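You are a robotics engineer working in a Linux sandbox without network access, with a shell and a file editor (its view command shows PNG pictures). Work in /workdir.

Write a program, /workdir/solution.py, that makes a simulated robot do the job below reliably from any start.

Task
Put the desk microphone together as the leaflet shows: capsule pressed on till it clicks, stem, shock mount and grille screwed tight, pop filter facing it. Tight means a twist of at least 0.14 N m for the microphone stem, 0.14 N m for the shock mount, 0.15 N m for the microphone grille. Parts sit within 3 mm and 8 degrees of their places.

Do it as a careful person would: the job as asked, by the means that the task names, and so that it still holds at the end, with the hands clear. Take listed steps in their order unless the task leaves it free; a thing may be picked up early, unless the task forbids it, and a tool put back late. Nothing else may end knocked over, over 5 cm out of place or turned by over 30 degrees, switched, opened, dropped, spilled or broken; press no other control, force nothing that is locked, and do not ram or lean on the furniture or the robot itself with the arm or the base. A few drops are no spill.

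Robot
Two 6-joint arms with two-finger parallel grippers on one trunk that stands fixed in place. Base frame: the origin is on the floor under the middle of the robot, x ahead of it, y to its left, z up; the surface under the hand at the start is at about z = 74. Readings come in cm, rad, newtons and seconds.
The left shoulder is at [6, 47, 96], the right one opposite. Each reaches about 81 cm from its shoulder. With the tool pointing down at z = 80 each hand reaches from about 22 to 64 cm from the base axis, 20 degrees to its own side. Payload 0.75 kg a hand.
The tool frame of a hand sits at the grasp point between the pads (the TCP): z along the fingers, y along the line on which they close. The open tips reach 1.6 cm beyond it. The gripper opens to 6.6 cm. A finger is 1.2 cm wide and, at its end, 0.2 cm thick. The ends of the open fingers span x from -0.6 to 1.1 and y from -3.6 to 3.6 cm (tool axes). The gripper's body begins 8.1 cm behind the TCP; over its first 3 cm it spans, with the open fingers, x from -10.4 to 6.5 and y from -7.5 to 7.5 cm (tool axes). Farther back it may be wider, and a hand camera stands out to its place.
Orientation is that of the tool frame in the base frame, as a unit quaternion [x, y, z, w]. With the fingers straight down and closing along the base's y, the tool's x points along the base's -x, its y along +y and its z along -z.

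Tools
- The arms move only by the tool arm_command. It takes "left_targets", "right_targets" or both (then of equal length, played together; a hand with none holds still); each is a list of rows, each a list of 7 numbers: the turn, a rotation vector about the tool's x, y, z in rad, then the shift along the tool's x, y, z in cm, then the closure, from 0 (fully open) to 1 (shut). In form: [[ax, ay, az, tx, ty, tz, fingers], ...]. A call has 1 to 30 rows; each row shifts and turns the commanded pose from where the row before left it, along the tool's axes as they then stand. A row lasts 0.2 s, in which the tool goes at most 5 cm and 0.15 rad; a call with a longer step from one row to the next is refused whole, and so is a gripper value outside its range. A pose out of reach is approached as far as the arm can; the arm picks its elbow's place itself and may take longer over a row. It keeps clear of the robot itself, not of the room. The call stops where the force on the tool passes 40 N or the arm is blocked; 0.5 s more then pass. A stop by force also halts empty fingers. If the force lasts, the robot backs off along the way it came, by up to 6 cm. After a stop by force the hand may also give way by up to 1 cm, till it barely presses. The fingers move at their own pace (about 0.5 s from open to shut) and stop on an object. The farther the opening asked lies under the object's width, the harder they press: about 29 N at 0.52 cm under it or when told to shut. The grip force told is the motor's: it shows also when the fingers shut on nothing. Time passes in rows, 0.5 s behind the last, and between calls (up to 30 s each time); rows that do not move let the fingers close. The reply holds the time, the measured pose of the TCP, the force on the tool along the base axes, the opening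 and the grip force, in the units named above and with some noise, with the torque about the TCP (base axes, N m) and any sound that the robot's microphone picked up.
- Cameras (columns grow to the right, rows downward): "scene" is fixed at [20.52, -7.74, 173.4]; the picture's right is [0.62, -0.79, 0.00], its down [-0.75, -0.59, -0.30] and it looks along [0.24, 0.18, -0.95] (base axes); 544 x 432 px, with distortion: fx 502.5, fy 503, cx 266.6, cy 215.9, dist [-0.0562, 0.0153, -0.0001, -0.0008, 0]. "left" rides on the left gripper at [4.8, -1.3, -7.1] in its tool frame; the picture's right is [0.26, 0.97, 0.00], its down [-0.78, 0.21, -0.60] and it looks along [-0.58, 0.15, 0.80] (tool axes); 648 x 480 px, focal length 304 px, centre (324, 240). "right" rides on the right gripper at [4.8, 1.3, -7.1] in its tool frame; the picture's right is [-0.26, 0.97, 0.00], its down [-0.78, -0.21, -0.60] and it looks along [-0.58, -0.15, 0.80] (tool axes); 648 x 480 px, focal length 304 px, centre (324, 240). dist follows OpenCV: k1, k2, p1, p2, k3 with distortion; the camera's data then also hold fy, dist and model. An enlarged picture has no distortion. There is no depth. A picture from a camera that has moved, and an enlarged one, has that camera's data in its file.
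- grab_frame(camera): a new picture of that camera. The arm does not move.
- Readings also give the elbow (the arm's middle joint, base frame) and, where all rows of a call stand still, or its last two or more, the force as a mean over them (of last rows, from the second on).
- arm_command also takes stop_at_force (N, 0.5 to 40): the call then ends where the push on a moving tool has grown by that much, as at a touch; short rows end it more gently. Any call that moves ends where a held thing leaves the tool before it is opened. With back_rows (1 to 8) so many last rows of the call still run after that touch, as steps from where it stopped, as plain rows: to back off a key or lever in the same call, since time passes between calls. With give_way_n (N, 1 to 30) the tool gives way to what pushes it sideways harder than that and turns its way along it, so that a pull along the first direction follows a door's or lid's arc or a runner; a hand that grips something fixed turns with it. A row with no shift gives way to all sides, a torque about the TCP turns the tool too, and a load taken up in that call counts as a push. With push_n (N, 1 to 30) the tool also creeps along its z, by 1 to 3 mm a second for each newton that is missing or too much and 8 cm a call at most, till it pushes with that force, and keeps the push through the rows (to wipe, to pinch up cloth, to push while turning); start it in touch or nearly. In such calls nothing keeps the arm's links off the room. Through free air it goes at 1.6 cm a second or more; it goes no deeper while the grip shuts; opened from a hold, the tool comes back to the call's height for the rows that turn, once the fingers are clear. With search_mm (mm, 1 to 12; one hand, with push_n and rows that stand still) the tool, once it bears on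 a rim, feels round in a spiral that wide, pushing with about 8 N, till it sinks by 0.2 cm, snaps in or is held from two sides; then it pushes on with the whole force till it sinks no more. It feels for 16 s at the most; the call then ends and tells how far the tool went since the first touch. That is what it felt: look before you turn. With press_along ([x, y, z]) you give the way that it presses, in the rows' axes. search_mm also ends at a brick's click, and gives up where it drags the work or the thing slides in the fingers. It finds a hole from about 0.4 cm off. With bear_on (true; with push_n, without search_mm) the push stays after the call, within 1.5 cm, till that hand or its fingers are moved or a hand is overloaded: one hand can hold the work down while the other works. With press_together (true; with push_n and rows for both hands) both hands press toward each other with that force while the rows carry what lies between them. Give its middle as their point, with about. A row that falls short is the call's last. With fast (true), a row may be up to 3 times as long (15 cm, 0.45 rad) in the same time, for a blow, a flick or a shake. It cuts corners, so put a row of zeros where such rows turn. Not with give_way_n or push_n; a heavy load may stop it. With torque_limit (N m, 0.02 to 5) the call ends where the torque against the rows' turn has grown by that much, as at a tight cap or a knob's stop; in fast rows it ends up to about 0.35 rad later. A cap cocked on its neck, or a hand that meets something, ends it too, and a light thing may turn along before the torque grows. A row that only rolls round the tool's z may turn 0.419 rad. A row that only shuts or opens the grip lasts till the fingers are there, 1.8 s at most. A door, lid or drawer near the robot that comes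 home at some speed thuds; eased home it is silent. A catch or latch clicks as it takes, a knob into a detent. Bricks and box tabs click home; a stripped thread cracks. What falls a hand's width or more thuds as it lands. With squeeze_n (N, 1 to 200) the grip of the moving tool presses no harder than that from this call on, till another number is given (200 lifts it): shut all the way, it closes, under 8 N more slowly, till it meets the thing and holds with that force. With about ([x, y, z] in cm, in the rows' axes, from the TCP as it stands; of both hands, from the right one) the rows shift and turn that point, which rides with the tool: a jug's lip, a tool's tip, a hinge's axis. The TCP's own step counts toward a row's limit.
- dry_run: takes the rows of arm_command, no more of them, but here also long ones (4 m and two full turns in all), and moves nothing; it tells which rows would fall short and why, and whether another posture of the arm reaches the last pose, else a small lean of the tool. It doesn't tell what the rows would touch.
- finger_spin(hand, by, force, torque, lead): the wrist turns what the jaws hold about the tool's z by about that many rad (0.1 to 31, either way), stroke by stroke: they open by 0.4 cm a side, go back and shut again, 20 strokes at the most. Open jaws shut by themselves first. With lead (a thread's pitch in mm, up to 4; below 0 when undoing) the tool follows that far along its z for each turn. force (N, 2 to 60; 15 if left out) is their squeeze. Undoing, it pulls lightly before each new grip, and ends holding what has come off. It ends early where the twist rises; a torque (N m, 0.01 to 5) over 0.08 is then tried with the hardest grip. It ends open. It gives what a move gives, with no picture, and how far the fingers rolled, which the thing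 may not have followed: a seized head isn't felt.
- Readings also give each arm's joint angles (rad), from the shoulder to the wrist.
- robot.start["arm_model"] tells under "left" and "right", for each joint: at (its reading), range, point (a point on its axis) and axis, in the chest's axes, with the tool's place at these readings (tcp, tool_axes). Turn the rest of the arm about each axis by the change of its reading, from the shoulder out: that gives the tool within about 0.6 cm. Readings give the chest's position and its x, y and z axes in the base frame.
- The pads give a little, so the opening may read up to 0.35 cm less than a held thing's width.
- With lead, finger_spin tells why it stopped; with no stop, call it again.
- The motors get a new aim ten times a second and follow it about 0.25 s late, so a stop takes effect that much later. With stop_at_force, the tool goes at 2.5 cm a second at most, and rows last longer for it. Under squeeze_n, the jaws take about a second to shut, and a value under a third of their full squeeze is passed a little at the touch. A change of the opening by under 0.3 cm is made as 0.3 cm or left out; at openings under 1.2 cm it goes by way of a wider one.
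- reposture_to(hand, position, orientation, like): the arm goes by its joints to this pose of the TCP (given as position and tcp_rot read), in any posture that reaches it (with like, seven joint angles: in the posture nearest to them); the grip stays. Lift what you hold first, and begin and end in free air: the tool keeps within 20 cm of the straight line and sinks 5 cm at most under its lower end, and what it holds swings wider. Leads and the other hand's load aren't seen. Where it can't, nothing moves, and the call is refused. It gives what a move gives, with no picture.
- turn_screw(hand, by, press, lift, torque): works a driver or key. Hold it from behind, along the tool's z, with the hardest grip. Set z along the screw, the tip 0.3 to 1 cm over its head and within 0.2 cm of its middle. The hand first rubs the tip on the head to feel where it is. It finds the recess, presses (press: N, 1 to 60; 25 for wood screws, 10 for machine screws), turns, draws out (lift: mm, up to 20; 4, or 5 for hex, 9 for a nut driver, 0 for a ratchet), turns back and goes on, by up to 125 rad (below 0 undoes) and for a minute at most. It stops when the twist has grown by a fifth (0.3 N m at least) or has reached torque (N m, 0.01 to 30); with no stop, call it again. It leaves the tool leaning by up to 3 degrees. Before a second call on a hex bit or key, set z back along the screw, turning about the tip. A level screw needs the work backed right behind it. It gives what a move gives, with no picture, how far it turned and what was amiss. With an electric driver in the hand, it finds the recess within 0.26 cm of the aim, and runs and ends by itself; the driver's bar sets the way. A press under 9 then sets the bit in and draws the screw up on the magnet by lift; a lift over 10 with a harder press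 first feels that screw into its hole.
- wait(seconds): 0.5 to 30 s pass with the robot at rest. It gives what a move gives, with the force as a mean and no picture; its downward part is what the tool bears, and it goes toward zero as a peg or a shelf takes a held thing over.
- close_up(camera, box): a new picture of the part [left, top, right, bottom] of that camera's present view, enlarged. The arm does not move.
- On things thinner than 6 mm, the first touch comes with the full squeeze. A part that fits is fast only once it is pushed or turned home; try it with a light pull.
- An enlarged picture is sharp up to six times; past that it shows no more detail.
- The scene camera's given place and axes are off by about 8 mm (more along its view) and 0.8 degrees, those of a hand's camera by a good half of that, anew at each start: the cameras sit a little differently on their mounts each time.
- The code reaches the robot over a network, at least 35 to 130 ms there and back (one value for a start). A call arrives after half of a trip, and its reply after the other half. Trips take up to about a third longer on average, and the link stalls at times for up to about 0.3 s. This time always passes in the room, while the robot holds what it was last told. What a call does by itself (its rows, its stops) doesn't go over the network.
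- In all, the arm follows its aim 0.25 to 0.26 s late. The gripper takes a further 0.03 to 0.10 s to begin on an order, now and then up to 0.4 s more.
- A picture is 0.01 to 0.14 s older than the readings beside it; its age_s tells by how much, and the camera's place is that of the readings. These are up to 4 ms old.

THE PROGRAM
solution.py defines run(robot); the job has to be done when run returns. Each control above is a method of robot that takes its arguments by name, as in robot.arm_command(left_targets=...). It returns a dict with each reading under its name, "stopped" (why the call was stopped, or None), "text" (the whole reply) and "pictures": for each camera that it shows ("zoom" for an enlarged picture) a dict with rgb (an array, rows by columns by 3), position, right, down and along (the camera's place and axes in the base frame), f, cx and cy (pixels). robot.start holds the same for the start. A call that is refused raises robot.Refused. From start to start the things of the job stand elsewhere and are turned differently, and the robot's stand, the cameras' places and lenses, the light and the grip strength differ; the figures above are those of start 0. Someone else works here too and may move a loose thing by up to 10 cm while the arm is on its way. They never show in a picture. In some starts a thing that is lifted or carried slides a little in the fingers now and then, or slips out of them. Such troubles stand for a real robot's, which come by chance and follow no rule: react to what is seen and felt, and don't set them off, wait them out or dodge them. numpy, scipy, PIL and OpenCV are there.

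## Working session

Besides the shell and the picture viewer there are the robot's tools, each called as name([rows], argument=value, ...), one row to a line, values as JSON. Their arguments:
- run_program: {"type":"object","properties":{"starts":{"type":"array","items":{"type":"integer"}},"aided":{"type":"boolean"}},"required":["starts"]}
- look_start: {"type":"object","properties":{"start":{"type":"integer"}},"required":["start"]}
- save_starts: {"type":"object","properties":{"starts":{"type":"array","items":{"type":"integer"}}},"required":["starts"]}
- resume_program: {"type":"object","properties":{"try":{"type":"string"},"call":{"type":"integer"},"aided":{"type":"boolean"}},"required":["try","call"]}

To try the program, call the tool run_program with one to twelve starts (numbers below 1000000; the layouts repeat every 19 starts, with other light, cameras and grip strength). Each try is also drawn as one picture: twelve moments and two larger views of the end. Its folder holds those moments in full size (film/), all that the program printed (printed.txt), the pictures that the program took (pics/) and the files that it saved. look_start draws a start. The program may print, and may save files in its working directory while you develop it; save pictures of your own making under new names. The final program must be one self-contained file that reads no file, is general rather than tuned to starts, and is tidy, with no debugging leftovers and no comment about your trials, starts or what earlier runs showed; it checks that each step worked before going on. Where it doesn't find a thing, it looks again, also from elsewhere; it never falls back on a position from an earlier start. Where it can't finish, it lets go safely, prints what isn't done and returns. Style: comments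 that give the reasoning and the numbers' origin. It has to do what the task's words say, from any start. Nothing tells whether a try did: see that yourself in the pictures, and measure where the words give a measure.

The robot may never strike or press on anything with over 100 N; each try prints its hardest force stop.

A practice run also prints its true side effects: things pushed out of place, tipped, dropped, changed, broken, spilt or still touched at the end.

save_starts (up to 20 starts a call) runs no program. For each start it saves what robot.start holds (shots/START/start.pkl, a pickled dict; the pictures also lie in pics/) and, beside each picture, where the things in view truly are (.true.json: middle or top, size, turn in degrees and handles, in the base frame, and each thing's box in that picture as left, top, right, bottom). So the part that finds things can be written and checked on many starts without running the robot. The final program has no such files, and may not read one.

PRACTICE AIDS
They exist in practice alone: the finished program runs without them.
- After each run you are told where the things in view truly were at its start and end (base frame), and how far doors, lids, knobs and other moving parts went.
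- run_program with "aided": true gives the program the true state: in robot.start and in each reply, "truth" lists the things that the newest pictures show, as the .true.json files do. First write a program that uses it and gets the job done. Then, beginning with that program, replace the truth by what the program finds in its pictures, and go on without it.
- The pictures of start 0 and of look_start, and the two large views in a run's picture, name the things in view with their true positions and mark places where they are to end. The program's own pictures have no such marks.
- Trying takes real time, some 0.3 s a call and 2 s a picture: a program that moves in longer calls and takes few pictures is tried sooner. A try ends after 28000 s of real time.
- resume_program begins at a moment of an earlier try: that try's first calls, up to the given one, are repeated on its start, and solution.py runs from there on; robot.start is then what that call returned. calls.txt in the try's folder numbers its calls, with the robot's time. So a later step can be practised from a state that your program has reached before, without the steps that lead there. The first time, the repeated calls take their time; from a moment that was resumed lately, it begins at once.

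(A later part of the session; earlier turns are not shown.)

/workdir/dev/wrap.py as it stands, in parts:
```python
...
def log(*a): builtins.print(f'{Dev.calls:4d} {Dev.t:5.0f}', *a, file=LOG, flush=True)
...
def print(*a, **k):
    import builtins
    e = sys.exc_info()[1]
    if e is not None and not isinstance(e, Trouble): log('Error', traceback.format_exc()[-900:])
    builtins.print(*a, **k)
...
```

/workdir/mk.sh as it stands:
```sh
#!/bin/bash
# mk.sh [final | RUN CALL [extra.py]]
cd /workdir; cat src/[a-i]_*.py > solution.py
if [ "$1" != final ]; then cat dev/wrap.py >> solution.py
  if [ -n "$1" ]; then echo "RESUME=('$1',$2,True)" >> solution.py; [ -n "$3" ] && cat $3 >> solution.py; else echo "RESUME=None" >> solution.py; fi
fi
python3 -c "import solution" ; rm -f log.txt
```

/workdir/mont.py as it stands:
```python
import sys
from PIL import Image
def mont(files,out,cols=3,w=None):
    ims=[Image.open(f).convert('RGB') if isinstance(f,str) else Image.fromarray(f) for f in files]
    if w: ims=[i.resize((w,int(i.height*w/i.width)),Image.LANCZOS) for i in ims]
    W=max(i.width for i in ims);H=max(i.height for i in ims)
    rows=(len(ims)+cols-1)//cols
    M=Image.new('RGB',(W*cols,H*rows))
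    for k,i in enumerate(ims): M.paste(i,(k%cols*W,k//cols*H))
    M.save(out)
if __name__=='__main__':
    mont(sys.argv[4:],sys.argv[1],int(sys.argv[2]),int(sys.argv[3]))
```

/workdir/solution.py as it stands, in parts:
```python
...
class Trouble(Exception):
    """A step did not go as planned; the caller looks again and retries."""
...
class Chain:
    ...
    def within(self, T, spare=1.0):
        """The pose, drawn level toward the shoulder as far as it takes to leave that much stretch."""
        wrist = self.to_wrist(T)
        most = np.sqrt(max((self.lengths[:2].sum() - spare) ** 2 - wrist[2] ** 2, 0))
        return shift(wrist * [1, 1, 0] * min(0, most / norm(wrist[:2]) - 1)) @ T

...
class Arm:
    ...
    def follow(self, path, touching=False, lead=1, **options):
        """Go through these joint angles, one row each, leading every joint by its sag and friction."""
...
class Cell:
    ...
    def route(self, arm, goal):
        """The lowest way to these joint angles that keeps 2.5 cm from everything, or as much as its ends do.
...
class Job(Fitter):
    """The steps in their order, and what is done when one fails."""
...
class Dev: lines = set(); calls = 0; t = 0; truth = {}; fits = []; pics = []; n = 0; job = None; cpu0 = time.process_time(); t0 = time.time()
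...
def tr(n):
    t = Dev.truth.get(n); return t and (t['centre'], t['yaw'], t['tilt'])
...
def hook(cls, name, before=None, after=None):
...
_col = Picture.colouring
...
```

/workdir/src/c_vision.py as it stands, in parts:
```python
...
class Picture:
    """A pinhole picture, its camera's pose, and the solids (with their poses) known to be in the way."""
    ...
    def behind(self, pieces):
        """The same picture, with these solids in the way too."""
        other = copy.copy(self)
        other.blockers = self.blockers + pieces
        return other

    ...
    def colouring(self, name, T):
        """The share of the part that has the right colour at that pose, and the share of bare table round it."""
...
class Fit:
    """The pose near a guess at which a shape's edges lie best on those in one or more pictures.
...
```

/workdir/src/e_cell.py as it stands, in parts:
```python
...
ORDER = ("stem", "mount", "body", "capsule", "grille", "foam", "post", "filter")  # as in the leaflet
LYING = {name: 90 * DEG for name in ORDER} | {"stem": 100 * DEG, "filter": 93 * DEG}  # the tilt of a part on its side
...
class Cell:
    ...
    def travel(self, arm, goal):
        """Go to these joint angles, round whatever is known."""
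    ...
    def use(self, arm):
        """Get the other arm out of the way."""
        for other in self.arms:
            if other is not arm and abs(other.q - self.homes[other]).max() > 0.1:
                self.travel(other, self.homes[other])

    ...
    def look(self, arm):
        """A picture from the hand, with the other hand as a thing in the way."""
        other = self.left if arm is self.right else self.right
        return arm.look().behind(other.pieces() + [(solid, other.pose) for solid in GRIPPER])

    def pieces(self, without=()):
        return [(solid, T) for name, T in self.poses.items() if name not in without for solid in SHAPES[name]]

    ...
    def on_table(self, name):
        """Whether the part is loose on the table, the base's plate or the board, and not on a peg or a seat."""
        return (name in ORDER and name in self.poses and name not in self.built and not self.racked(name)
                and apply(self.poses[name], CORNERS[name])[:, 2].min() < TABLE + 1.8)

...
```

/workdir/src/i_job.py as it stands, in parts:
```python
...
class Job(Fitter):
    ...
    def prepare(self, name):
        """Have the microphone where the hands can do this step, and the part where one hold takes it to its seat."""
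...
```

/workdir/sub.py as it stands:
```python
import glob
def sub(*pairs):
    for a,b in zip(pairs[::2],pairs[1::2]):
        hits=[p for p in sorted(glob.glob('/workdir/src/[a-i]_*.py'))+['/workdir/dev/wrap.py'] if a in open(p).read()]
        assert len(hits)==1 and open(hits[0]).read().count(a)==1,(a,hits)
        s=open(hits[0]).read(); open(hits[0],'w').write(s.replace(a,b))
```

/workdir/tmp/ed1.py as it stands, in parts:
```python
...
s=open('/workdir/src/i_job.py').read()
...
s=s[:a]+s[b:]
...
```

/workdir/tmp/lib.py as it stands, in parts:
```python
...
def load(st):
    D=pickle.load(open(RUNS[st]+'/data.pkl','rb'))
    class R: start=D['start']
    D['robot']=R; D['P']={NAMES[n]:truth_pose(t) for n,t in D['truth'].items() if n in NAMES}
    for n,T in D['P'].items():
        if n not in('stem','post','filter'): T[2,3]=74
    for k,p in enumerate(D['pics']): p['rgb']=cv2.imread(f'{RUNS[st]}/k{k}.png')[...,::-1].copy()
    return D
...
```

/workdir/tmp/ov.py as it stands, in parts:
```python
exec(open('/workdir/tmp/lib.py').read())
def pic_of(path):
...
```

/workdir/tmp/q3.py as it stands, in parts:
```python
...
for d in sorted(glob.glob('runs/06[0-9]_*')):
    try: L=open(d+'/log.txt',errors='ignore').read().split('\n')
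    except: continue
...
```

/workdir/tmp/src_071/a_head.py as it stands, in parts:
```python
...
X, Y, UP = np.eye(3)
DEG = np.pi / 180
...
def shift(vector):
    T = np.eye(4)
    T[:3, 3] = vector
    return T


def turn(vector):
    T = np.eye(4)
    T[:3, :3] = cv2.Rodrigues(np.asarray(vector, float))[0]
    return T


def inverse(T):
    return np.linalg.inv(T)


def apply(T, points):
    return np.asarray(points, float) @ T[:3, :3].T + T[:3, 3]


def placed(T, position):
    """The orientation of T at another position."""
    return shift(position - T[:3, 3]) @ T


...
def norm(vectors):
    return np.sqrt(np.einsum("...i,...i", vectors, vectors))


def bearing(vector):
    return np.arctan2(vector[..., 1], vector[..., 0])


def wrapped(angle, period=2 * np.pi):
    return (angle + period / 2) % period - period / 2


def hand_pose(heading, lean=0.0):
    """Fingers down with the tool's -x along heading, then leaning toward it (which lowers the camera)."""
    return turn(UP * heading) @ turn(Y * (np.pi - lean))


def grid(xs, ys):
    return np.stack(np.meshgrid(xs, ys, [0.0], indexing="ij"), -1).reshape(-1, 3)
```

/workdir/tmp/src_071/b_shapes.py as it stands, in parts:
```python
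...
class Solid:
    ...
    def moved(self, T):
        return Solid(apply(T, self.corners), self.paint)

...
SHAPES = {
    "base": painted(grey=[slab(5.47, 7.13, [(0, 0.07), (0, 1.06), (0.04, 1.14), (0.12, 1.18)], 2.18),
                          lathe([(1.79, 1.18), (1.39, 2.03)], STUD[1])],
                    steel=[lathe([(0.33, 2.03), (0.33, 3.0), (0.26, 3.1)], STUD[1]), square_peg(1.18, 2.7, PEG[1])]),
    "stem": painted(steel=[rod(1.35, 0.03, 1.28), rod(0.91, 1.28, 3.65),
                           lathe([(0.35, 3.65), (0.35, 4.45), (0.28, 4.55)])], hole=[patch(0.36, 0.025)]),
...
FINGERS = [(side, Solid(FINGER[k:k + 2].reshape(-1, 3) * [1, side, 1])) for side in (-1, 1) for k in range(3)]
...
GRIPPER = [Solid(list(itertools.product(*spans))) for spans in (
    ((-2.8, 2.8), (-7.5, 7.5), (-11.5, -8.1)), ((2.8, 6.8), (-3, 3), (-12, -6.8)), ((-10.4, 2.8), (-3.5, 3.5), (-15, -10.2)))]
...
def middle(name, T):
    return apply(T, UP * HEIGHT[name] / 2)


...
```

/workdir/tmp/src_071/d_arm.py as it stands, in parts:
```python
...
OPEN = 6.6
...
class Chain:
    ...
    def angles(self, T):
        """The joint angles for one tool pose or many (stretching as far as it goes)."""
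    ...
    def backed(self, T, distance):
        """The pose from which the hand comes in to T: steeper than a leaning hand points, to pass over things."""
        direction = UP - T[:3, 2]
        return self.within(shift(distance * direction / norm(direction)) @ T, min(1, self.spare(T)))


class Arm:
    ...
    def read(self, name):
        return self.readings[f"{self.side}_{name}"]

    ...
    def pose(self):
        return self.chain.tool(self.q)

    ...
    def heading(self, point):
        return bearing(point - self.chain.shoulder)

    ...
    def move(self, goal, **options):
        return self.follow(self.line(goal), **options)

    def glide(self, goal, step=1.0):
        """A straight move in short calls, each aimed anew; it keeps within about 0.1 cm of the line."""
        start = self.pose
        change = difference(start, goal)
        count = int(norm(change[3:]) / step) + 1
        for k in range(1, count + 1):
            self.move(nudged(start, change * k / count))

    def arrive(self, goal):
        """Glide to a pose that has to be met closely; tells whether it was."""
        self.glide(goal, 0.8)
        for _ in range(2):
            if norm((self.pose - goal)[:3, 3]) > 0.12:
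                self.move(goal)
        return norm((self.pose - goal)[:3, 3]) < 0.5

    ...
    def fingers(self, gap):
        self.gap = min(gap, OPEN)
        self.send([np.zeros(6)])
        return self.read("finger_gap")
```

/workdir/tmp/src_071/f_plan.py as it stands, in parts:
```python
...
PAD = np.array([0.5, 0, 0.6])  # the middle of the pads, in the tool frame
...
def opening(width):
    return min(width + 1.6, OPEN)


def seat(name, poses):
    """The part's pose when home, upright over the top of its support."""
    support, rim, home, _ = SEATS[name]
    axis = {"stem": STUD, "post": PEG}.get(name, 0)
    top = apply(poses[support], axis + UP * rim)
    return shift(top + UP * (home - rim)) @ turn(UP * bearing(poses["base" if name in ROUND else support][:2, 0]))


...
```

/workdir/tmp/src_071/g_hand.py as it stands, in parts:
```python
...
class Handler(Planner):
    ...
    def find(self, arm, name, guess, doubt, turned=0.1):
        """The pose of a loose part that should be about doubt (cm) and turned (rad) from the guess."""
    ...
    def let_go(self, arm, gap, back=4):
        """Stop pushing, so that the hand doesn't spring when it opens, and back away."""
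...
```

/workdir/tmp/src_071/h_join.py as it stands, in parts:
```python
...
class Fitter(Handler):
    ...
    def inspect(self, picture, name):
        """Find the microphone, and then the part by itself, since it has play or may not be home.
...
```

```bash
cd /workdir && sed -n 30,60p tmp/lib.py; for d in runs/06[4-9]* runs/07[01]*; do echo -n "$(basename $d):$(ls $d/fits 2>/dev/null | grep -c _insp_.*pkl):$(ls $d/pics | grep -c png) "; done
```

```text
import json
def loadfit(path):
    d=pickle.load(open(path,'rb')); run=os.path.dirname(os.path.dirname(path))
    files=sorted(glob.glob(run+'/pics/*.png'),key=lambda f:int(os.path.basename(f).split('_')[0]))
    if 'raw' in d: f=min((f for f in files if 'zoom' not in f and 'scene' not in f),key=lambda f:norm(np.array(json.load(open(f[:-3]+'json'))['position'])-d['raw']))
    else: f=files[d['n']]
    rgb=cv2.imread(f)[...,::-1].copy()
    bl=[((([x for _,x in FINGERS]+GRIPPER)[i] if m=='finger' else SHAPES[m][min(i,len(SHAPES[m])-1)]),T) for (m,i),T in d['blockers']]
    d['rgb']=rgb; d['file']=f; d['pic']=Picture(dict(rgb=rgb,f=d['f'],cx=d['c'][0],cy=d['c'][1]),d['pose'],bl)
    return d
064_start11:48:152 064_start12:48:160 064_start13:105:460 064_start14:29:355 064_start15:125:552 064_start16:48:157 065_start13:52:202 065_start14:44:142 065_start15:44:153 065_start17:53:190 065_start18:44:139 065_start3:54:248 066_start19:0:190 066_start22:0:149 066_start25:0:327 066_start26:0:289 066_start30:0:228 066_start31:0:168 067_start20:53:151 067_start21:44:144 067_start23:52:162 067_start24:44:157 067_start27:94:651 067_start28:44:154 068_start32:0:217 068_start33:0:51 068_start34:0:225 068_start35:0:215 068_start36:0:245 068_start37:0:242 069_start38:0:372 069_start39:0:332 069_start40:0:378 069_start41:0:473 070_start42:44:132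 070_start43:47:187 070_start44:44:130 070_start45:44:136 070_start46:44:157 070_start48:45:176 071_start49:0:723 071_start50:115:532 071_start51:53:264 071_start52:139:816 071_start53:70:619 071_start54:0:707 
```

```bash
cd /workdir && cat > tmp/p1.py <<'E'
exec(open('/workdir/tmp/lib.py').read())
import functools
@functools.lru_cache
def index(run):
    fs=[f for f in glob.glob(run+'/pics/*.json') if 'zoom' not in f and 'scene' not in f and 'true' not in f]
    return fs,np.array([json.load(open(f))['position'] for f in fs])
rows=[]
runs=[r for r in sorted(glob.glob('/workdir/runs/06[457]*')+glob.glob('/workdir/runs/07[01]*'))][int(sys.argv[1])::2]
for run in runs:
    L=open(run+'/log.txt',errors='ignore').read().split('\n'); 
    # calls at which the seat was looked at from the side: a long outline of the microphone, hands empty
    for path in sorted(glob.glob(run+'/fits/*_insp_*.pkl')):
        d=pickle.load(open(path,'rb')); n=d['name']
        if 'raw' not in d or n in d['fast'] or any(m=='finger' and i>5 for (m,i),T in d['blockers']): continue
        fs,P=index(run); k=norm(P-d['raw']).argmin()
        if norm(P[k]-d['raw'])>.02: continue
        rgb=cv2.imread(fs[k][:-4]+'png')[...,::-1].copy()
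        stack=['base',*ORDER][:ORDER.index(n)+1]
        pc=lambda m,i:(([x for _,x in FINGERS]+GRIPPER)[i] if m=='finger' else SHAPES[m][min(i,len(SHAPES[m])-1)])
        pic=Picture(dict(rgb=rgb,f=d['f'],cx=d['c'][0],cy=d['c'][1]),d['pose'],[(pc(m,i),T) for (m,i),T in d['blockers'] if m not in stack])
        poses={m:T for (m,i),T in d['blockers'] if m in stack}
        if 'base' not in poses: continue
        base=poses['base']; t=d['truth'].get(n); there=t is not None and norm(middle(n,d['fit'])-t['centre'])<1.6
        S=[s.moved(inverse(base)@T) for m,T in poses.items() for s in SHAPES[m]]
        def net(S):
            f=Fit([pic],S,base,[0.003]*3+[0.05]*3,0.1); return (f.quality-.5)*f.length
        w0=net(S); out=[]
        for T in (d['fit'],pickle.load(open(path.replace('_insp_','_inspL_'),'rb'))['fit'] if os.path.exists(path.replace('_insp_','_inspL_')) else d['fit']):
            p2=pic.behind([(s,P) for m,P in poses.items() for s in SHAPES[m]])
            out+=[net(S+[s.moved(inverse(base)@T) for s in SHAPES[n]])-w0,p2.colouring(n,T)[0],Fit([p2],SHAPES[n],T,[0.003]*3+[0.05]*3,0.1).quality,(T-d['guess'])[2,3]]
        print(os.path.basename(run),os.path.basename(path)[:4],n,int(there),*np.round(out,2),flush=True)
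E
export OMP_NUM_THREADS=1 OPENBLAS_NUM_THREADS=1; python3 tmp/p1.py 0 > tmp/p0.txt 2>&1 & python3 tmp/p1.py 1 > tmp/p1.txt 2>&1; wait; cat tmp/p0.txt tmp/p1.txt | python3 -c "
import sys,collections,numpy as np
np.set_printoptions(suppress=True,precision=2,linewidth=200)
D=collections.defaultdict(list)
for l in sys.stdin:
    w=l.split()
    try: D[w[2],int(w[3])].append(list(map(float,w[4:])))
    except Exception: print(l)
for k in sorted(D):
    a=np.array(D[k]); print(k,len(a),'net',np.percentile(a[:,0],[0,10,50,90,100]),'col',np.percentile(a[:,1],[0,50,100]),'q',np.percentile(a[:,2],[0,50,100]),'netL',np.percentile(a[:,4],[0,50,100]))
"
```

```text
('body', 0) 16 net [-22.01 -20.34 -15.38  -7.45  18.5 ] col [0.32 0.53 0.84] q [0.16 0.23 0.86] netL [-14.87 -11.01  18.98]
('body', 1) 31 net [18.56 21.59 24.17 27.68 29.33] col [0.77 0.84 0.89] q [0.82 0.89 0.95] netL [19.04 24.65 31.05]
('capsule', 0) 57 net [-10.31  -8.85  -7.14  -5.81  -4.23] col [0.03 0.06 0.22] q [0.12 0.22 0.33] netL [-7.34 -3.96 -1.57]
('filter', 0) 34 net [-23.7  -22.05 -15.77 -12.42 -10.6 ] col [0.   0.08 0.36] q [0.17 0.23 0.38] netL [-19.15 -10.34   7.19]
('foam', 0) 16 net [-17.36 -14.78 -10.11  -6.54  -4.44] col [0.  0.  0.1] q [0.18 0.32 0.45] netL [-15.61 -13.03  -4.72]
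('foam', 1) 38 net [11.87 19.5  22.44 24.8  26.41] col [0.89 0.9  0.92] q [0.8  0.97 1.  ] netL [16.83 23.2  27.22]
('grille', 0) 66 net [-16.58 -13.87 -10.76   7.86  10.43] col [0.65 0.82 1.  ] q [0.12 0.28 0.5 ] netL [-21.48 -12.84  12.11]
('mount', 0) 18 net [-29.07 -28.23 -25.55 -20.98 -18.95] col [0.13 0.37 0.57] q [0.1  0.18 0.24] netL [-24.91 -20.26  -7.93]
('post', 0) 9 net [-18.41 -17.05 -13.76   0.     0.  ] col [0.   0.84 0.91] q [0.   0.21 0.31] netL [-17.42 -10.01   0.  ]
('post', 1) 52 net [ 0.    0.   15.93 19.45 20.28] col [0.   0.78 0.89] q [0.   0.83 0.91] netL [ 0.   14.7  21.73]
('stem', 0) 9 net [-9.85 -8.56 -6.34 -5.06 -4.54] col [0.68 0.97 1.  ] q [0.23 0.26 0.38] netL [-5.43 -3.23 -1.11]
```

```bash
cd /workdir && cat tmp/p0.txt tmp/p1.txt | awk '$4==0 && ($5>-2 || $9>-1)' | head -20; sed -i "s/ or any(m=='finger' and i>5 for (m,i),T in d\['blockers'\]): continue/ or n in ('body','foam','post') or hash(path[-30:])%3: continue/" tmp/p1.py; export OMP_NUM_THREADS=1 OPENBLAS_NUM_THREADS=1; python3 tmp/p1.py 0 > tmp/p0.txt 2>&1 & python3 tmp/p1.py 1 > tmp/p1.txt 2>&1; wait; cat tmp/p0.txt tmp/p1.txt | python3 -c "
import sys,collections,numpy as np
np.set_printoptions(suppress=True,precision=2,linewidth=200)
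D=collections.defaultdict(list)
for l in sys.stdin:
    w=l.split()
    try: D[w[2],int(w[3])].append(list(map(float,w[4:])))
    except Exception: print(l)
for k in sorted(D):
    a=np.array(D[k]); k[1] and print(k,len(a),'net',np.percentile(a[:,0],[0,10,50,90,100]),'col',np.percentile(a[:,1],[0,50,100]),'q',np.percentile(a[:,2],[0,50,100]),'netL',np.percentile(a[:,4],[0,50,100]))
"
```

```text
064_start15 2108 filter 0 -13.89 0.32 0.24 0.0 7.19 0.64 0.7 1.1
071_start53 1247 grille 0 7.51 1.0 0.23 0.05 9.65 1.0 0.27 0.03
071_start53 1251 grille 0 3.81 0.84 0.17 0.08 5.98 0.93 0.32 -0.21
071_start53 1255 grille 0 4.5 1.0 0.25 0.03 7.15 1.0 0.38 0.08
071_start53 1288 grille 0 9.66 1.0 0.2 0.12 9.66 0.46 0.41 -2.59
071_start53 1292 grille 0 5.19 0.86 0.2 -0.01 9.56 0.93 0.42 -0.4
071_start53 1296 grille 0 4.76 1.0 0.2 0.05 8.2 0.98 0.35 -0.32
071_start53 1343 grille 0 10.43 1.0 0.2 0.07 9.09 0.44 0.5 -2.47
071_start53 1347 grille 0 5.18 0.85 0.29 0.07 9.81 0.94 0.36 -0.2
071_start53 1351 grille 0 5.56 1.0 0.17 0.04 8.47 1.0 0.4 0.05
071_start53 1489 grille 0 9.06 1.0 0.12 -0.0 1.07 1.0 0.2 1.19
071_start53 1493 grille 0 5.72 0.87 0.12 -0.01 11.44 0.93 0.44 -0.39
071_start53 1497 grille 0 6.6 1.0 0.19 0.02 10.29 1.0 0.41 0.06
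071_start53 1774 grille 0 6.96 1.0 0.14 0.05 10.17 0.44 0.46 -2.55
071_start53 1778 grille 0 5.44 0.89 0.31 -0.01 9.25 0.94 0.33 -0.12
071_start53 1782 grille 0 6.1 1.0 0.26 0.03 10.6 1.0 0.37 0.06
071_start53 1927 grille 0 8.32 1.0 0.24 -0.0 9.13 0.47 0.39 -2.57
071_start53 1931 grille 0 2.98 0.87 0.17 -0.04 8.95 0.92 0.37 -0.5
071_start53 1935 grille 0 6.58 1.0 0.16 0.03 12.11 1.0 0.35 0.08
071_start53 2122 grille 0 6.42 1.0 0.16 -0.01 10.44 0.45 0.43 -2.47
('capsule', 1) 24 net [2.13 3.18 5.62 7.65 9.18] col [0.74 0.87 0.93] q [0.6  0.7  0.81] netL [ 3.44  6.27 10.14]
('filter', 1) 3 net [17.67 18.08 19.7  23.48 24.43] col [0.76 0.82 0.86] q [0.66 0.84 0.88] netL [17.9  24.21 27.19]
('grille', 1) 44 net [12.18 15.46 19.39 22.69 24.52] col [0.67 0.84 0.98] q [0.77 0.89 0.95] netL [11.04 19.63 24.59]
('mount', 1) 73 net [14.66 24.5  29.78 34.44 37.48] col [0.56 0.74 0.85] q [0.71 0.83 0.87] netL [17.76 28.87 35.82]
('stem', 1) 64 net [ 4.67  7.29  9.48 11.09 11.69] col [0.22 0.71 1.  ] q [0.56 0.78 0.85] netL [ 5.36 10.79 12.93]
```

```bash
cd /workdir && cat > tmp/e1.py <<'E'
from sub import sub
sub('''    T = turn(UP * heading) @ turn(Y * tilt) @ turn(UP * np.pi / 2 * (name == "filter"))  # the filter falls on its face
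''','''    on_face = name == "filter" and tilt > 80 * DEG
    T = turn(UP * heading) @ turn(Y * tilt) @ turn(UP * np.pi / 2 * on_face)
''',
'''    tilts = [LYING[name]] + [54 * DEG] * (name == "mount")  # the mount also rests on the edges of its foot and cup
''','''    tilts = [LYING[name]] + ([PROPPED[name]] if name in PROPPED else [])
''',
'''CELLS = grid(''','''PROPPED = {"mount": 54 * DEG, "filter": 58 * DEG}  # these also rest on the edges of their foot and their cup or disc
CELLS = grid(''',
'''        options = list(itertools.product(least + np.array([0, 4, 8, 13, 19]), (0, 8, 18)))
''','''        options = sorted(itertools.product(least + np.array([0, 4, 8, 13, 19]), (0, 8, 18)), key=sum)
''',
'''        amiss = norm(off[:2]) > 8 * DEG or norm(off[3:5]) > 0.35 or off[5] > rise + 0.35
''','''        amiss = (norm(off[:2]) > 7 * DEG or norm(off[3:5]) > 0.4 or off[5] > rise + 0.35) and off[5] > -0.4
''',
'''        self.let_go(arm, opening(way.grasp.width))
        self.poses[name], self.turned[name] = seat(name, self.poses), 0
        self.built.append(name)
        self.inspect(self.look(arm), name)
        arm.move(arm.chain.backed(arm.pose, 3))
''','''        self.let_go(arm, opening(way.grasp.width))
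        self.confirm(arm, name)

    def confirm(self, arm, name):
        """Look whether a part that has just been left on its seat sits well, and clear off."""
        self.poses[name], self.turned[name] = seat(name, self.poses), 0
        self.built.append(name)
        self.inspect(self.look(arm), name)
        arm.move(arm.chain.backed(arm.pose, 3))

    def straighten(self, name):
        """Push foam that has tipped on the grille's dome upright between the open fingers; it then slides on.

        Gripped and taken off, it would pull the body out of the mount.
        """
        arm = self.right

        def tool(pose):  # round the foam's middle, with a finger on the side that it leans to
            centre = apply(pose, 3.4 * UP)
            aside = wrapped(bearing(pose[:3, 2]) + np.pi / 2 - arm.heading(centre), np.pi)
            return placed(hand_pose(arm.heading(centre) + aside), centre) @ shift(-PAD)

        self.use(arm)
        arm.fingers(OPEN)
        self.travel(arm, arm.chain.angles(arm.chain.backed(tool(self.poses[name]), 6)))
        T = tool(self.find(arm, name, self.poses[name], 0.3))
        arm.arrive(T)
        way = (seat(name, self.poses)[:3, 3] - apply(T, PAD)) * [1, 1, 0]
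        arm.glide(shift(way + 0.3 * way / norm(way)) @ T, 0.3)  # the open fingers leave 0.45 cm on each side
        arm.glide(shift(way + 4 * UP) @ T)
        self.confirm(arm, name)
''',
'''                    self.prepare(name)
''','''                    if name == "foam" and name not in self.built and not self.on_table(name):
                        self.straighten(name)
                    self.prepare(name)
''',
'''                # An empty seat has edges much like the part's, but not its colour.
                if name in self.poses and picture.behind(self.pieces([name])).colouring(name, self.poses[name])[0] > 0.35:
''','''                if name in self.poses and self.agreement(picture, name) > self.agreement(picture) + 1:
''',
'''    def check_seat(self, name):
        """Look from the side whether the part is on its seat, askew on it, or not there."""
''','''    def agreement(self, picture, *more):
        """By how much the outline of all that is built, and of more parts, lies on edges rather than off them."""
        names, base = self.built + list(more), self.poses["base"]
        solids = [solid.moved(inverse(base) @ self.poses[name]) for name in names for solid in SHAPES[name]]
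        fit = Fit([picture.behind(self.pieces(names))], solids, base, [0.003] * 3 + [0.05] * 3, 0.1)
        return (fit.quality - 0.5) * fit.length

    def check_seat(self, name):
        """Look from the side whether the part is on its seat, askew on it, or not there.

        An empty seat has edges much like the part's, so the outline must fit better with the part than without.
        """
''',
'''self.agreement(picture, name) > self.agreement(picture) + 1:
''','''self.agreement(picture, name) > self.agreement(picture) + 1:
''')
E
python3 tmp/e1.py; for d in runs/05[0-9]* runs/06[0-57]* runs/070*; do [ -f $d/log.txt ] && grep -a "trouble" $d/log.txt | head -2 | cut -c24-80 | sed "s|^|$(basename $d) |"; done | tail -40
```

```text
054_start1 the fingers have missed the stem
054_start6 the stem is not where it was expected
054_start6 the microphone is not where it was
056_start0 the filter is not where it was expected
056_start0 the filter is not where it was expected
057_start1 the mount sits askew
057_start1 the mount is not where it was expected
057_start3 the grille is not where it was expected
057_start3 the stem sits askew
058_start10 the grille is not where it was expected
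058_start5 the base is not where it was expected
058_start5 the fingers have missed the stem
058_start8 the fingers have missed the stem
058_start8 the fingers have missed the stem
058_start9 the microphone is not where it was
064_start12 the capsule is not where it was expected
064_start13 the microphone is not where it was
064_start13 the base is not where it was expected
064_start14 no hand can get at the capsule
064_start14 no hand can get at the capsule
064_start15 the mount is not on its seat
064_start15 the post is not on its seat
064_start16 the left hand was stopped on its way
065_start13 the base has slipped out of the fingers, or met something
065_start13 the grille sits askew
065_start15 the mount is not where it was expected
065_start17 the mount sits askew
065_start17 the mount is not where it was expected
065_start3 the left hand was stopped on its way
065_start3 the body sits askew
067_start20 the grille sits askew
067_start23 the mount doesn't find its seat
067_start27 the capsule is not on its seat
067_start27 the capsule is not on its seat
067_start28 the base is not where it was expected
070_start43 the right hand was stopped on its way
070_start43 the stem is not on its seat
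070_start46 the foam is not where it was expected
070_start48 the left hand was stopped on its way
070_start48 the fingers don't get to the post
```

```bash
cd /workdir && cat > tmp/e1.py <<'E'
from sub import sub
sub('''    def agreement(self, picture, *more):
        """By how much the outline of all that is built, and of more parts, lies on edges rather than off them."""
        names, base = self.built + list(more), self.poses["base"]
        solids = [solid.moved(inverse(base) @ self.poses[name]) for name in names for solid in SHAPES[name]]
        fit = Fit([picture.behind(self.pieces(names))], solids, base, [0.003] * 3 + [0.05] * 3, 0.1)
        return (fit.quality - 0.5) * fit.length

    def check_seat(self, name):
        """Look from the side whether the part is on its seat, askew on it, or not there.

        An empty seat has edges much like the part's, so the outline must fit better with the part than without.
        """
''','''    def is_there(self, picture, name):
        """An empty seat has edges much like the part's. So the part counts as there only if the microphone's
        outline lies more on edges, and less off them, with the part than without it."""
        picture, base, scores = picture.behind(self.pieces(self.built + [name])), self.poses["base"], []
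        for names in (self.built, self.built + [name]):
            solids = [solid.moved(inverse(base) @ self.poses[other]) for other in names for solid in SHAPES[other]]
            fit = Fit([picture], solids, base, [0.003] * 3 + [0.05] * 3, 0.1)
            scores.append((fit.quality - 0.5) * fit.length)
        return scores[1] > scores[0] + 1

    def check_seat(self, name):
        """Look from the side whether the part is on its seat, askew on it, or not there."""
''',
'''self.agreement(picture, name) > self.agreement(picture) + 1:
''','''self.is_there(picture, name):
''',
'''_col = Picture.colouring
def _colouring(p, n, T):
    r = _col(p, n, T)
    if sys._getframe(1).f_code.co_name == 'check_seat': log('   colour', n, round(r[0], 2))
    return r
Picture.colouring = _colouring
''','''hook(Job, 'is_there', after=lambda j, r, p, n: log('   there', n, r))
hook(Job, 'straighten', before=lambda j, n: log('STRAIGHTEN'))
''')
E
python3 tmp/e1.py
cat > tmp/inject.py <<'E'
_insert = Job.insert
def insert(job, name, way):
    if not hasattr(job, 'todo'):
        job.rng = np.random.default_rng(int(abs(job.poses['base'][0, 3]) * 1000)); job.todo = {str(job.rng.choice(['stem', 'body', 'grille', 'capsule', 'grille'])), str(job.rng.choice(['post', 'filter', 'filter']))}
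    if name in job.todo:
        job.todo.remove(name); arm = way.arm; job.carried.add(name)
        path = job.route(arm, arm.chain.angles(arm.chain.within(shift(4 * UP) @ way.pose @ way.grasp.tool, .3))); k = int(job.rng.integers(2, max(3, len(path) - 2) if job.rng.random() < .3 else 5))
        arm.follow(path[:k]); z = (arm.pose @ arm.held)[:3, 3]; arm.gap = OPEN; arm.follow(path[k:k + 2]); arm.fingers(0); job.robot.wait(seconds=3); job.robot.grab_frame(camera='scene')
        log('RESULT DROP', name, 'from', z, 'to', tr(name))
        raise Trouble('dropped')
    _insert(job, name, way)
Job.insert = insert
_recover = Job.recover
def recover(job):
    if Dev.calls > 2600: raise SystemExit
    _recover(job)
Job.recover = recover
E
./mk.sh; cat tmp/inject.py >> solution.py
```

```text
(no output)
```

run_program(starts=[55,56,57,58,59,60], aided=true)

```text
start 55: the program ran to its end; ended at 2380 s after 1600 calls; force stops 0; side effects: none; picture: runs/075_start55/film.png
truly, at the start (base frame, cm): microphone base middle [49.2, 0.1, 75.6], turned 84.0 degrees; microphone body middle [61.3, 12.8, 78.6], turned 47.0 degrees; foam windshield middle [36.4, -21.1, 76.8], turned 99.0 degrees; pop filter post middle [58.5, -12.7, 81.0], turned -89.0 degrees; pop filter middle [58.6, -21.2, 80.2], turned -89.0 degrees; microphone stem middle [35.5, 4.4, 75.2], turned -38.0 degrees; shock mount middle [46.8, 13.0, 76.2], turned 70.0 degrees; microphone capsule middle [31.3, -5.2, 74.9], turned 13.0 degrees; microphone grille middle [41.3, -12.7, 76.2], turned -53.0 degrees; red sign letter middle [42.5, 31.0, 77.6], turned -98.0 degrees; peg board middle [58.5, -17.7, 75.2], turned -89.0 degrees; pink sign letter middle [43.0, 40.5, 77.6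], turned -75.0 degrees; wooden grip middle [48.0, -61.0, 77.7], turned -90.0 degrees; green sign letter middle [63.5, 35.0, 77.6], turned 105.0 degrees; microphone leaflet middle [78.4, -6.6, 87.3], turned -96.0 degrees
truly, at the end (base frame, cm): microphone base middle [43.8, -9.0, 75.6], turned 109.0 degrees; microphone body middle [42.3, -9.5, 86.1], turned -4.0 degrees; foam windshield middle [42.4, -9.4, 92.4], turned 145.0 degrees; pop filter post middle [48.5, -7.4, 81.1], turned -163.0 degrees; pop filter middle [48.5, -7.4, 90.5], turned -72.0 degrees; shock mount middle [42.3, -9.5, 82.1], turned -49.0 degrees; microphone grille middle [42.3, -9.5, 91.6], turned 45.0 degrees; pink sign letter middle [43.0, 40.5, 77.6], turned -75.0 degrees; purple sign letter middle [42.5, 50.0, 77.6], turned -102.0 degrees; orange sign letter middle [43.0, 59.5, 77.6], turned 80.0 degrees; red sign letter middle [42.5, 31.0, 77.6], turned -98.0 degrees; wooden grip middle [48.0, -61.0, 77.7], turned -90.0 degrees; blue sign letter middle [42.5, 69.0, 77.6], turned -80.0 degrees; sign rail middle [53.0, 50.0, 75.5], turned -90.0 degrees; grey sign letter middle [63.0, 45.0, 77.6], turned -85.0 degrees
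truly, parts that move: light switch rocker turns from -7 (shut) to 7 (open) degrees: 7 at the start, 7 to 7 on the way, 7 at the end
Looking again: dropped.
Looking again: dropped.
Looking again: the post is not where it was expected.
Looking again: no hand can get at the post.
Looking again: no hand can get at the post.
Looking again: no hand can get at the post.
Looking again: no hand can get at the post.

start 56: the program ran to its end; ended at 3480 s after 1931 calls; force stops 0; side effects: none; picture: runs/075_start56/film.png
truly, at the start (base frame, cm): microphone base middle [50.5, -6.5, 75.6], turned -94.0 degrees; microphone body middle [51.1, 5.8, 78.6], turned 170.0 degrees; foam windshield middle [47.0, -22.6, 76.8], turned 16.0 degrees; pop filter post middle [58.9, -22.3, 81.0], turned -103.0 degrees; pop filter middle [57.0, -30.6, 80.2], turned -103.0 degrees; microphone stem middle [61.7, 8.2, 75.2], turned -108.0 degrees; shock mount middle [31.4, -11.3, 76.2], turned -106.0 degrees; microphone capsule middle [48.7, -31.5, 74.9], turned 95.0 degrees; microphone grille middle [33.1, 7.5, 76.2], turned -48.0 degrees; red sign letter middle [42.5, 21.0, 77.6], turned -98.0 degrees; peg board middle [57.8, -27.2, 75.2], turned -103.0 degrees; pink sign letter middle [43.0, 30.5, 77.6], turned -75.0 degrees; microphone leaflet middle [74.2, -20.3, 87.3], turned -90.0 degrees; green sign letter middle [63.5, 25.0, 77.6], turned 105.0 degrees; wooden grip middle [48.0, -71.0, 77.7], turned -90.0 degrees
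truly, at the end (base frame, cm): microphone base middle [39.1, -10.0, 75.6], turned -93.0 degrees; microphone body middle [40.8, -10.1, 86.1], turned 150.0 degrees; foam windshield middle [47.0, -22.6, 76.8], turned 16.0 degrees; pop filter post middle [58.9, -22.3, 81.0], turned -103.0 degrees; pop filter middle [57.0, -30.6, 80.2], turned -103.0 degrees; microphone stem middle [40.8, -10.1, 78.5], turned 0.0 degrees; shock mount middle [40.8, -10.1, 82.1], turned -123.0 degrees; microphone capsule middle [40.8, -10.1, 90.9], turned 162.0 degrees; microphone grille middle [29.2, 5.7, 76.2], turned -27.0 degrees; orange sign letter middle [43.0, 49.5, 77.6], turned 80.0 degrees; purple sign letter middle [42.5, 40.0, 77.6], turned -102.0 degrees; blue sign letter middle [42.5, 59.0, 77.6], turned -80.0 degrees; pink sign letter middle [43.0, 30.5, 77.6], turned -75.0 degrees; sign rail middle [53.0, 40.0, 75.5], turned -90.0 degrees; red sign letter middle [42.5, 21.0, 77.6], turned -98.0 degrees; wooden grip middle [48.0, -71.0, 77.7], turned -90.0 degrees
Looking again: dropped.
Looking again: the grille is not where it was expected.
Looking again: no hand can get at the grille.
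Looking again: no hand can get at the grille.
Looking again: the grille is nowhere to be seen.
Looking again: the grille is not where it was expected.
Looking again: no hand can get at the grille.
Looking again: the grille is not where it was expected.
Looking again: the grille is not where it was expected.
Looking again: the grille is not where it was expected.
Looking again: no hand can get at the grille.
Looking again: no hand can get at the grille.
Looking again: no hand can get at the grille.
Looking again: no hand can get at the grille.
Looking again: no hand can get at the grille.
Looking again: no hand can get at the grille.
Looking again: no hand can get at the grille.
Looking again: no hand can get at the grille.
Looking again: no hand can get at the grille.
Looking again: no hand can get at the grille.
Not done: grille, foam, post, filter

start 57: the program ran to its end; ended at 2027 s after 1380 calls; force stops 0; side effects: none; picture: runs/075_start57/film.png
truly, at the start (base frame, cm): microphone base middle [60.4, 10.2, 75.6], turned -82.0 degrees; microphone body middle [46.9, 16.9, 78.6], turned 103.0 degrees; foam windshield middle [41.1, -3.4, 76.8], turned -8.0 degrees; pop filter post middle [50.5, -8.5, 81.0], turned -59.0 degrees; pop filter middle [54.9, -15.7, 80.2], turned -59.0 degrees; microphone stem middle [42.7, 6.9, 75.2], turned -72.0 degrees; shock mount middle [29.6, 16.3, 76.2], turned -41.0 degrees; microphone capsule middle [48.3, 22.2, 74.9], turned 168.0 degrees; microphone grille middle [59.7, 28.1, 76.2], turned -130.0 degrees; peg board middle [53.1, -12.7, 75.2], turned -59.0 degrees; red sign letter middle [42.5, 36.0, 77.6], turned -98.0 degrees; pink sign letter middle [43.0, 45.5, 77.6], turned -75.0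 degrees
truly, at the end (base frame, cm): microphone base middle [34.1, -2.6, 75.6], turned -85.0 degrees; microphone body middle [35.8, -2.4, 86.1], turned 89.0 degrees; foam windshield middle [35.8, -2.4, 92.4], turned -19.0 degrees; pop filter post middle [29.2, -3.0, 81.1], turned -175.0 degrees; pop filter middle [29.2, -3.0, 90.5], turned 95.0 degrees; microphone stem middle [35.8, -2.4, 78.5], turned -111.0 degrees; shock mount middle [35.8, -2.4, 82.1], turned -97.0 degrees; pink sign letter middle [43.0, 45.5, 77.6], turned -75.0 degrees; red sign letter middle [42.5, 36.0, 77.6], turned -98.0 degrees; purple sign letter middle [42.5, 55.0, 77.6], turned -102.0 degrees; wooden grip middle [48.0, -56.0, 77.7], turned -90.0 degrees; orange sign letter middle [43.0, 64.5, 77.6], turned 80.0 degrees; sign rail middle [53.0, 55.0, 75.5], turned -90.0 degrees; blue sign letter middle [42.5, 74.0, 77.6], turned -80.0 degrees; grey sign letter middle [63.0, 50.0, 77.6], turned -85.0 degrees
Looking again: the foam is not where it was expected.
Looking again: dropped.
Looking again: dropped.

start 58: the program ran to its end; ended at 3739 s after 2635 calls; force stops 0; side effects: sign n tipped; sign n was pushed out of place; picture: runs/075_start58/film.png
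truly, at the start (base frame, cm): microphone base middle [43.3, -3.0, 75.6], turned 86.0 degrees; microphone body middle [62.6, -7.8, 78.6], turned 104.0 degrees; foam windshield middle [41.4, -15.4, 76.8], turned -94.0 degrees; pop filter post middle [52.8, -16.1, 81.0], turned -76.0 degrees; pop filter middle [54.8, -24.4, 80.2], turned -76.0 degrees; microphone stem middle [48.9, 17.6, 75.2], turned 83.0 degrees; shock mount middle [67.9, 20.7, 76.2], turned -75.0 degrees; microphone capsule middle [54.7, -4.5, 74.9], turned -64.0 degrees; microphone grille middle [41.7, 11.9, 76.2], turned -143.0 degrees; peg board middle [54.0, -21.0, 75.2], turned -76.0 degrees; red sign letter middle [47.5, 26.0, 77.6], turned -98.0 degrees; pink sign letter middle [48.0, 35.5, 77.6], turned -75.0 degrees; microphone leaflet middle [78.4, -13.7, 87.3], turned -95.0 degrees
truly, at the end (base frame, cm): microphone base middle [38.4, -10.9, 75.6], turned 113.0 degrees; microphone body middle [36.9, -11.5, 86.1], turned 46.0 degrees; foam windshield middle [36.9, -11.5, 92.4], turned -73.0 degrees; pop filter post middle [43.0, -8.9, 81.1], turned 114.0 degrees; pop filter middle [54.9, -24.4, 80.2], turned -76.0 degrees; microphone stem middle [36.9, -11.5, 78.5], turned -98.0 degrees; shock mount middle [36.9, -11.5, 82.1], turned 174.0 degrees; microphone capsule middle [36.9, -11.5, 90.9], turned -82.0 degrees; microphone grille middle [36.9, -11.5, 91.6], turned -14.0 degrees; peg board middle [54.0, -21.0, 75.2], turned -76.0 degrees; microphone leaflet middle [78.4, -13.7, 87.3], turned -95.0 degrees; purple sign letter middle [47.5, 45.0, 77.6], turned -102.0 degrees; orange sign letter middle [48.0, 54.5, 77.6], turned 80.0 degrees; pink sign letter middle [48.0, 35.5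, 77.6], turned -75.0 degrees; red sign letter middle [45.9, 23.2, 76.3], turned 72.0 degrees; sign rail middle [58.0, 45.0, 75.5], turned -90.0 degrees
Looking again: the foam is not where it was expected.
Looking again: dropped.
Looking again: the grille doesn't find its seat.
Looking again: the grille doesn't find its seat.
Looking again: the grille doesn't find its seat.
Looking again: the grille doesn't find its seat.
Looking again: the grille doesn't find its seat.
Looking again: the grille doesn't find its seat.
Looking again: the fingers don't get to the grille.
Looking again: the grille is not where it was expected.
Looking again: the grille is not where it was expected.
Looking again: dropped.

start 59: the program ran to its end; ended at 3037 s after 1907 calls; force stops 0; side effects: none; picture: runs/075_start59/film.png
truly, at the start (base frame, cm): microphone base middle [56.8, -1.0, 75.6], turned 101.0 degrees; microphone body middle [41.8, 1.7, 78.6], turned 81.0 degrees; foam windshield middle [43.0, -13.7, 76.8], turned -68.0 degrees; pop filter post middle [57.6, -13.6, 81.0], turned -86.0 degrees; pop filter middle [58.1, -22.1, 80.2], turned -86.0 degrees; microphone stem middle [51.7, 9.2, 75.2], turned 1.0 degrees; shock mount middle [57.2, 16.3, 76.2], turned 77.0 degrees; microphone capsule middle [44.0, 12.7, 74.9], turned 103.0 degrees; microphone grille middle [33.1, 13.0, 76.2], turned 176.0 degrees; peg board middle [57.9, -18.6, 75.2], turned -86.0 degrees; red sign letter middle [42.5, 26.0, 77.6], turned -98.0 degrees; pink sign letter middle [43.0, 35.5, 77.6], turned -75.0 degrees; purple sign letter middle [42.5, 45.0, 77.6], turned -102.0 degrees
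truly, at the end (base frame, cm): microphone base middle [38.5, -7.1, 75.6], turned 104.0 degrees; microphone body middle [36.9, -7.6, 86.1], turned 92.0 degrees; foam windshield middle [36.9, -7.5, 92.4], turned -43.0 degrees; pop filter post middle [64.9, -7.7, 74.9], turned -18.0 degrees; pop filter middle [58.1, -22.1, 80.2], turned -86.0 degrees; microphone stem middle [36.9, -7.5, 78.5], turned -81.0 degrees; shock mount middle [36.9, -7.5, 82.1], turned 16.0 degrees; purple sign letter middle [42.5, 45.0, 77.6], turned -102.0 degrees; pink sign letter middle [43.0, 35.5, 77.6], turned -75.0 degrees; red sign letter middle [42.5, 26.0, 77.6], turned -98.0 degrees; sign rail middle [53.0, 45.0, 75.5], turned -90.0 degrees; wooden grip middle [48.0, -66.0, 77.7], turned -90.0 degrees; grey sign letter middle [63.0, 40.0, 77.6], turned -85.0 degrees; yellow sign letter middle [63.5, 50.0, 77.6], turned -78.0 degrees
Looking again: dropped.
Looking again: dropped.
Looking again: no hand can get at the post.
Looking again: no hand can get at the post.
Looking again: no hand can get at the post.
Looking again: no hand can get at the post.
Looking again: no hand can get at the post.
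Looking again: no hand can get at the post.
Looking again: no hand can get at the post.
Looking again: no hand can get at the post.
Looking again: no hand can get at the post.
Looking again: no hand can get at the post.
Looking again: no hand can get at the post.
Looking again: no hand can get at the post.
Looking again: no hand can get at the post.
Looking again: no hand can get at the post.
Looking again: no hand can get at the post.
Looking again: no hand can get at the post.
Looking again: no hand can get at the post.
Looking again: no hand can get at the post.
Not done: post, filter

start 60: the program ran to its end; ended at 1940 s after 1313 calls; force stops 0; side effects: none; picture: runs/075_start60/film.png
truly, at the start (base frame, cm): microphone base middle [51.7, -1.0, 75.6], turned 105.0 degrees; microphone body middle [54.5, 12.0, 78.6], turned 58.0 degrees; foam windshield middle [37.8, -22.9, 76.8], turned -97.0 degrees; pop filter post middle [56.9, -15.5, 81.0], turned -73.0 degrees; pop filter middle [59.4, -23.6, 80.2], turned -73.0 degrees; microphone stem middle [32.4, -2.0, 75.2], turned 54.0 degrees; shock mount middle [38.3, 8.6, 76.2], turned -92.0 degrees; microphone capsule middle [29.8, 8.3, 74.9], turned -103.0 degrees; microphone grille middle [34.8, -13.9, 76.2], turned 7.0 degrees; red sign letter middle [42.5, 26.0, 77.6], turned -98.0 degrees; peg board middle [58.4, -20.3, 75.2], turned -73.0 degrees; pink sign letter middle [43.0, 35.5, 77.6], turned -75.0 degrees; green sign letter middle [63.5, 30.0, 77.6], turned 105.0 degrees; purple sign letter middle [42.5, 45.0, 77.6], turned -102.0 degrees
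truly, at the end (base frame, cm): microphone base middle [38.7, -14.5, 75.6], turned 137.0 degrees; microphone body middle [37.6, -15.7, 86.1], turned -8.0 degrees; foam windshield middle [37.6, -15.7, 92.4], turned -86.0 degrees; pop filter post middle [42.0, -10.9, 81.1], turned 136.0 degrees; pop filter middle [42.1, -10.9, 90.5], turned -43.0 degrees; microphone stem middle [37.6, -15.7, 78.5], turned -140.0 degrees; shock mount middle [37.6, -15.7, 82.1], turned -79.0 degrees; wooden grip middle [48.0, -66.0, 77.7], turned -90.0 degrees; sign rail middle [53.0, 45.0, 75.5], turned -90.0 degrees; red sign letter middle [42.5, 26.0, 77.6], turned -98.0 degrees
Looking again: the foam is not where it was expected.
Looking again: dropped.
Looking again: dropped.
```

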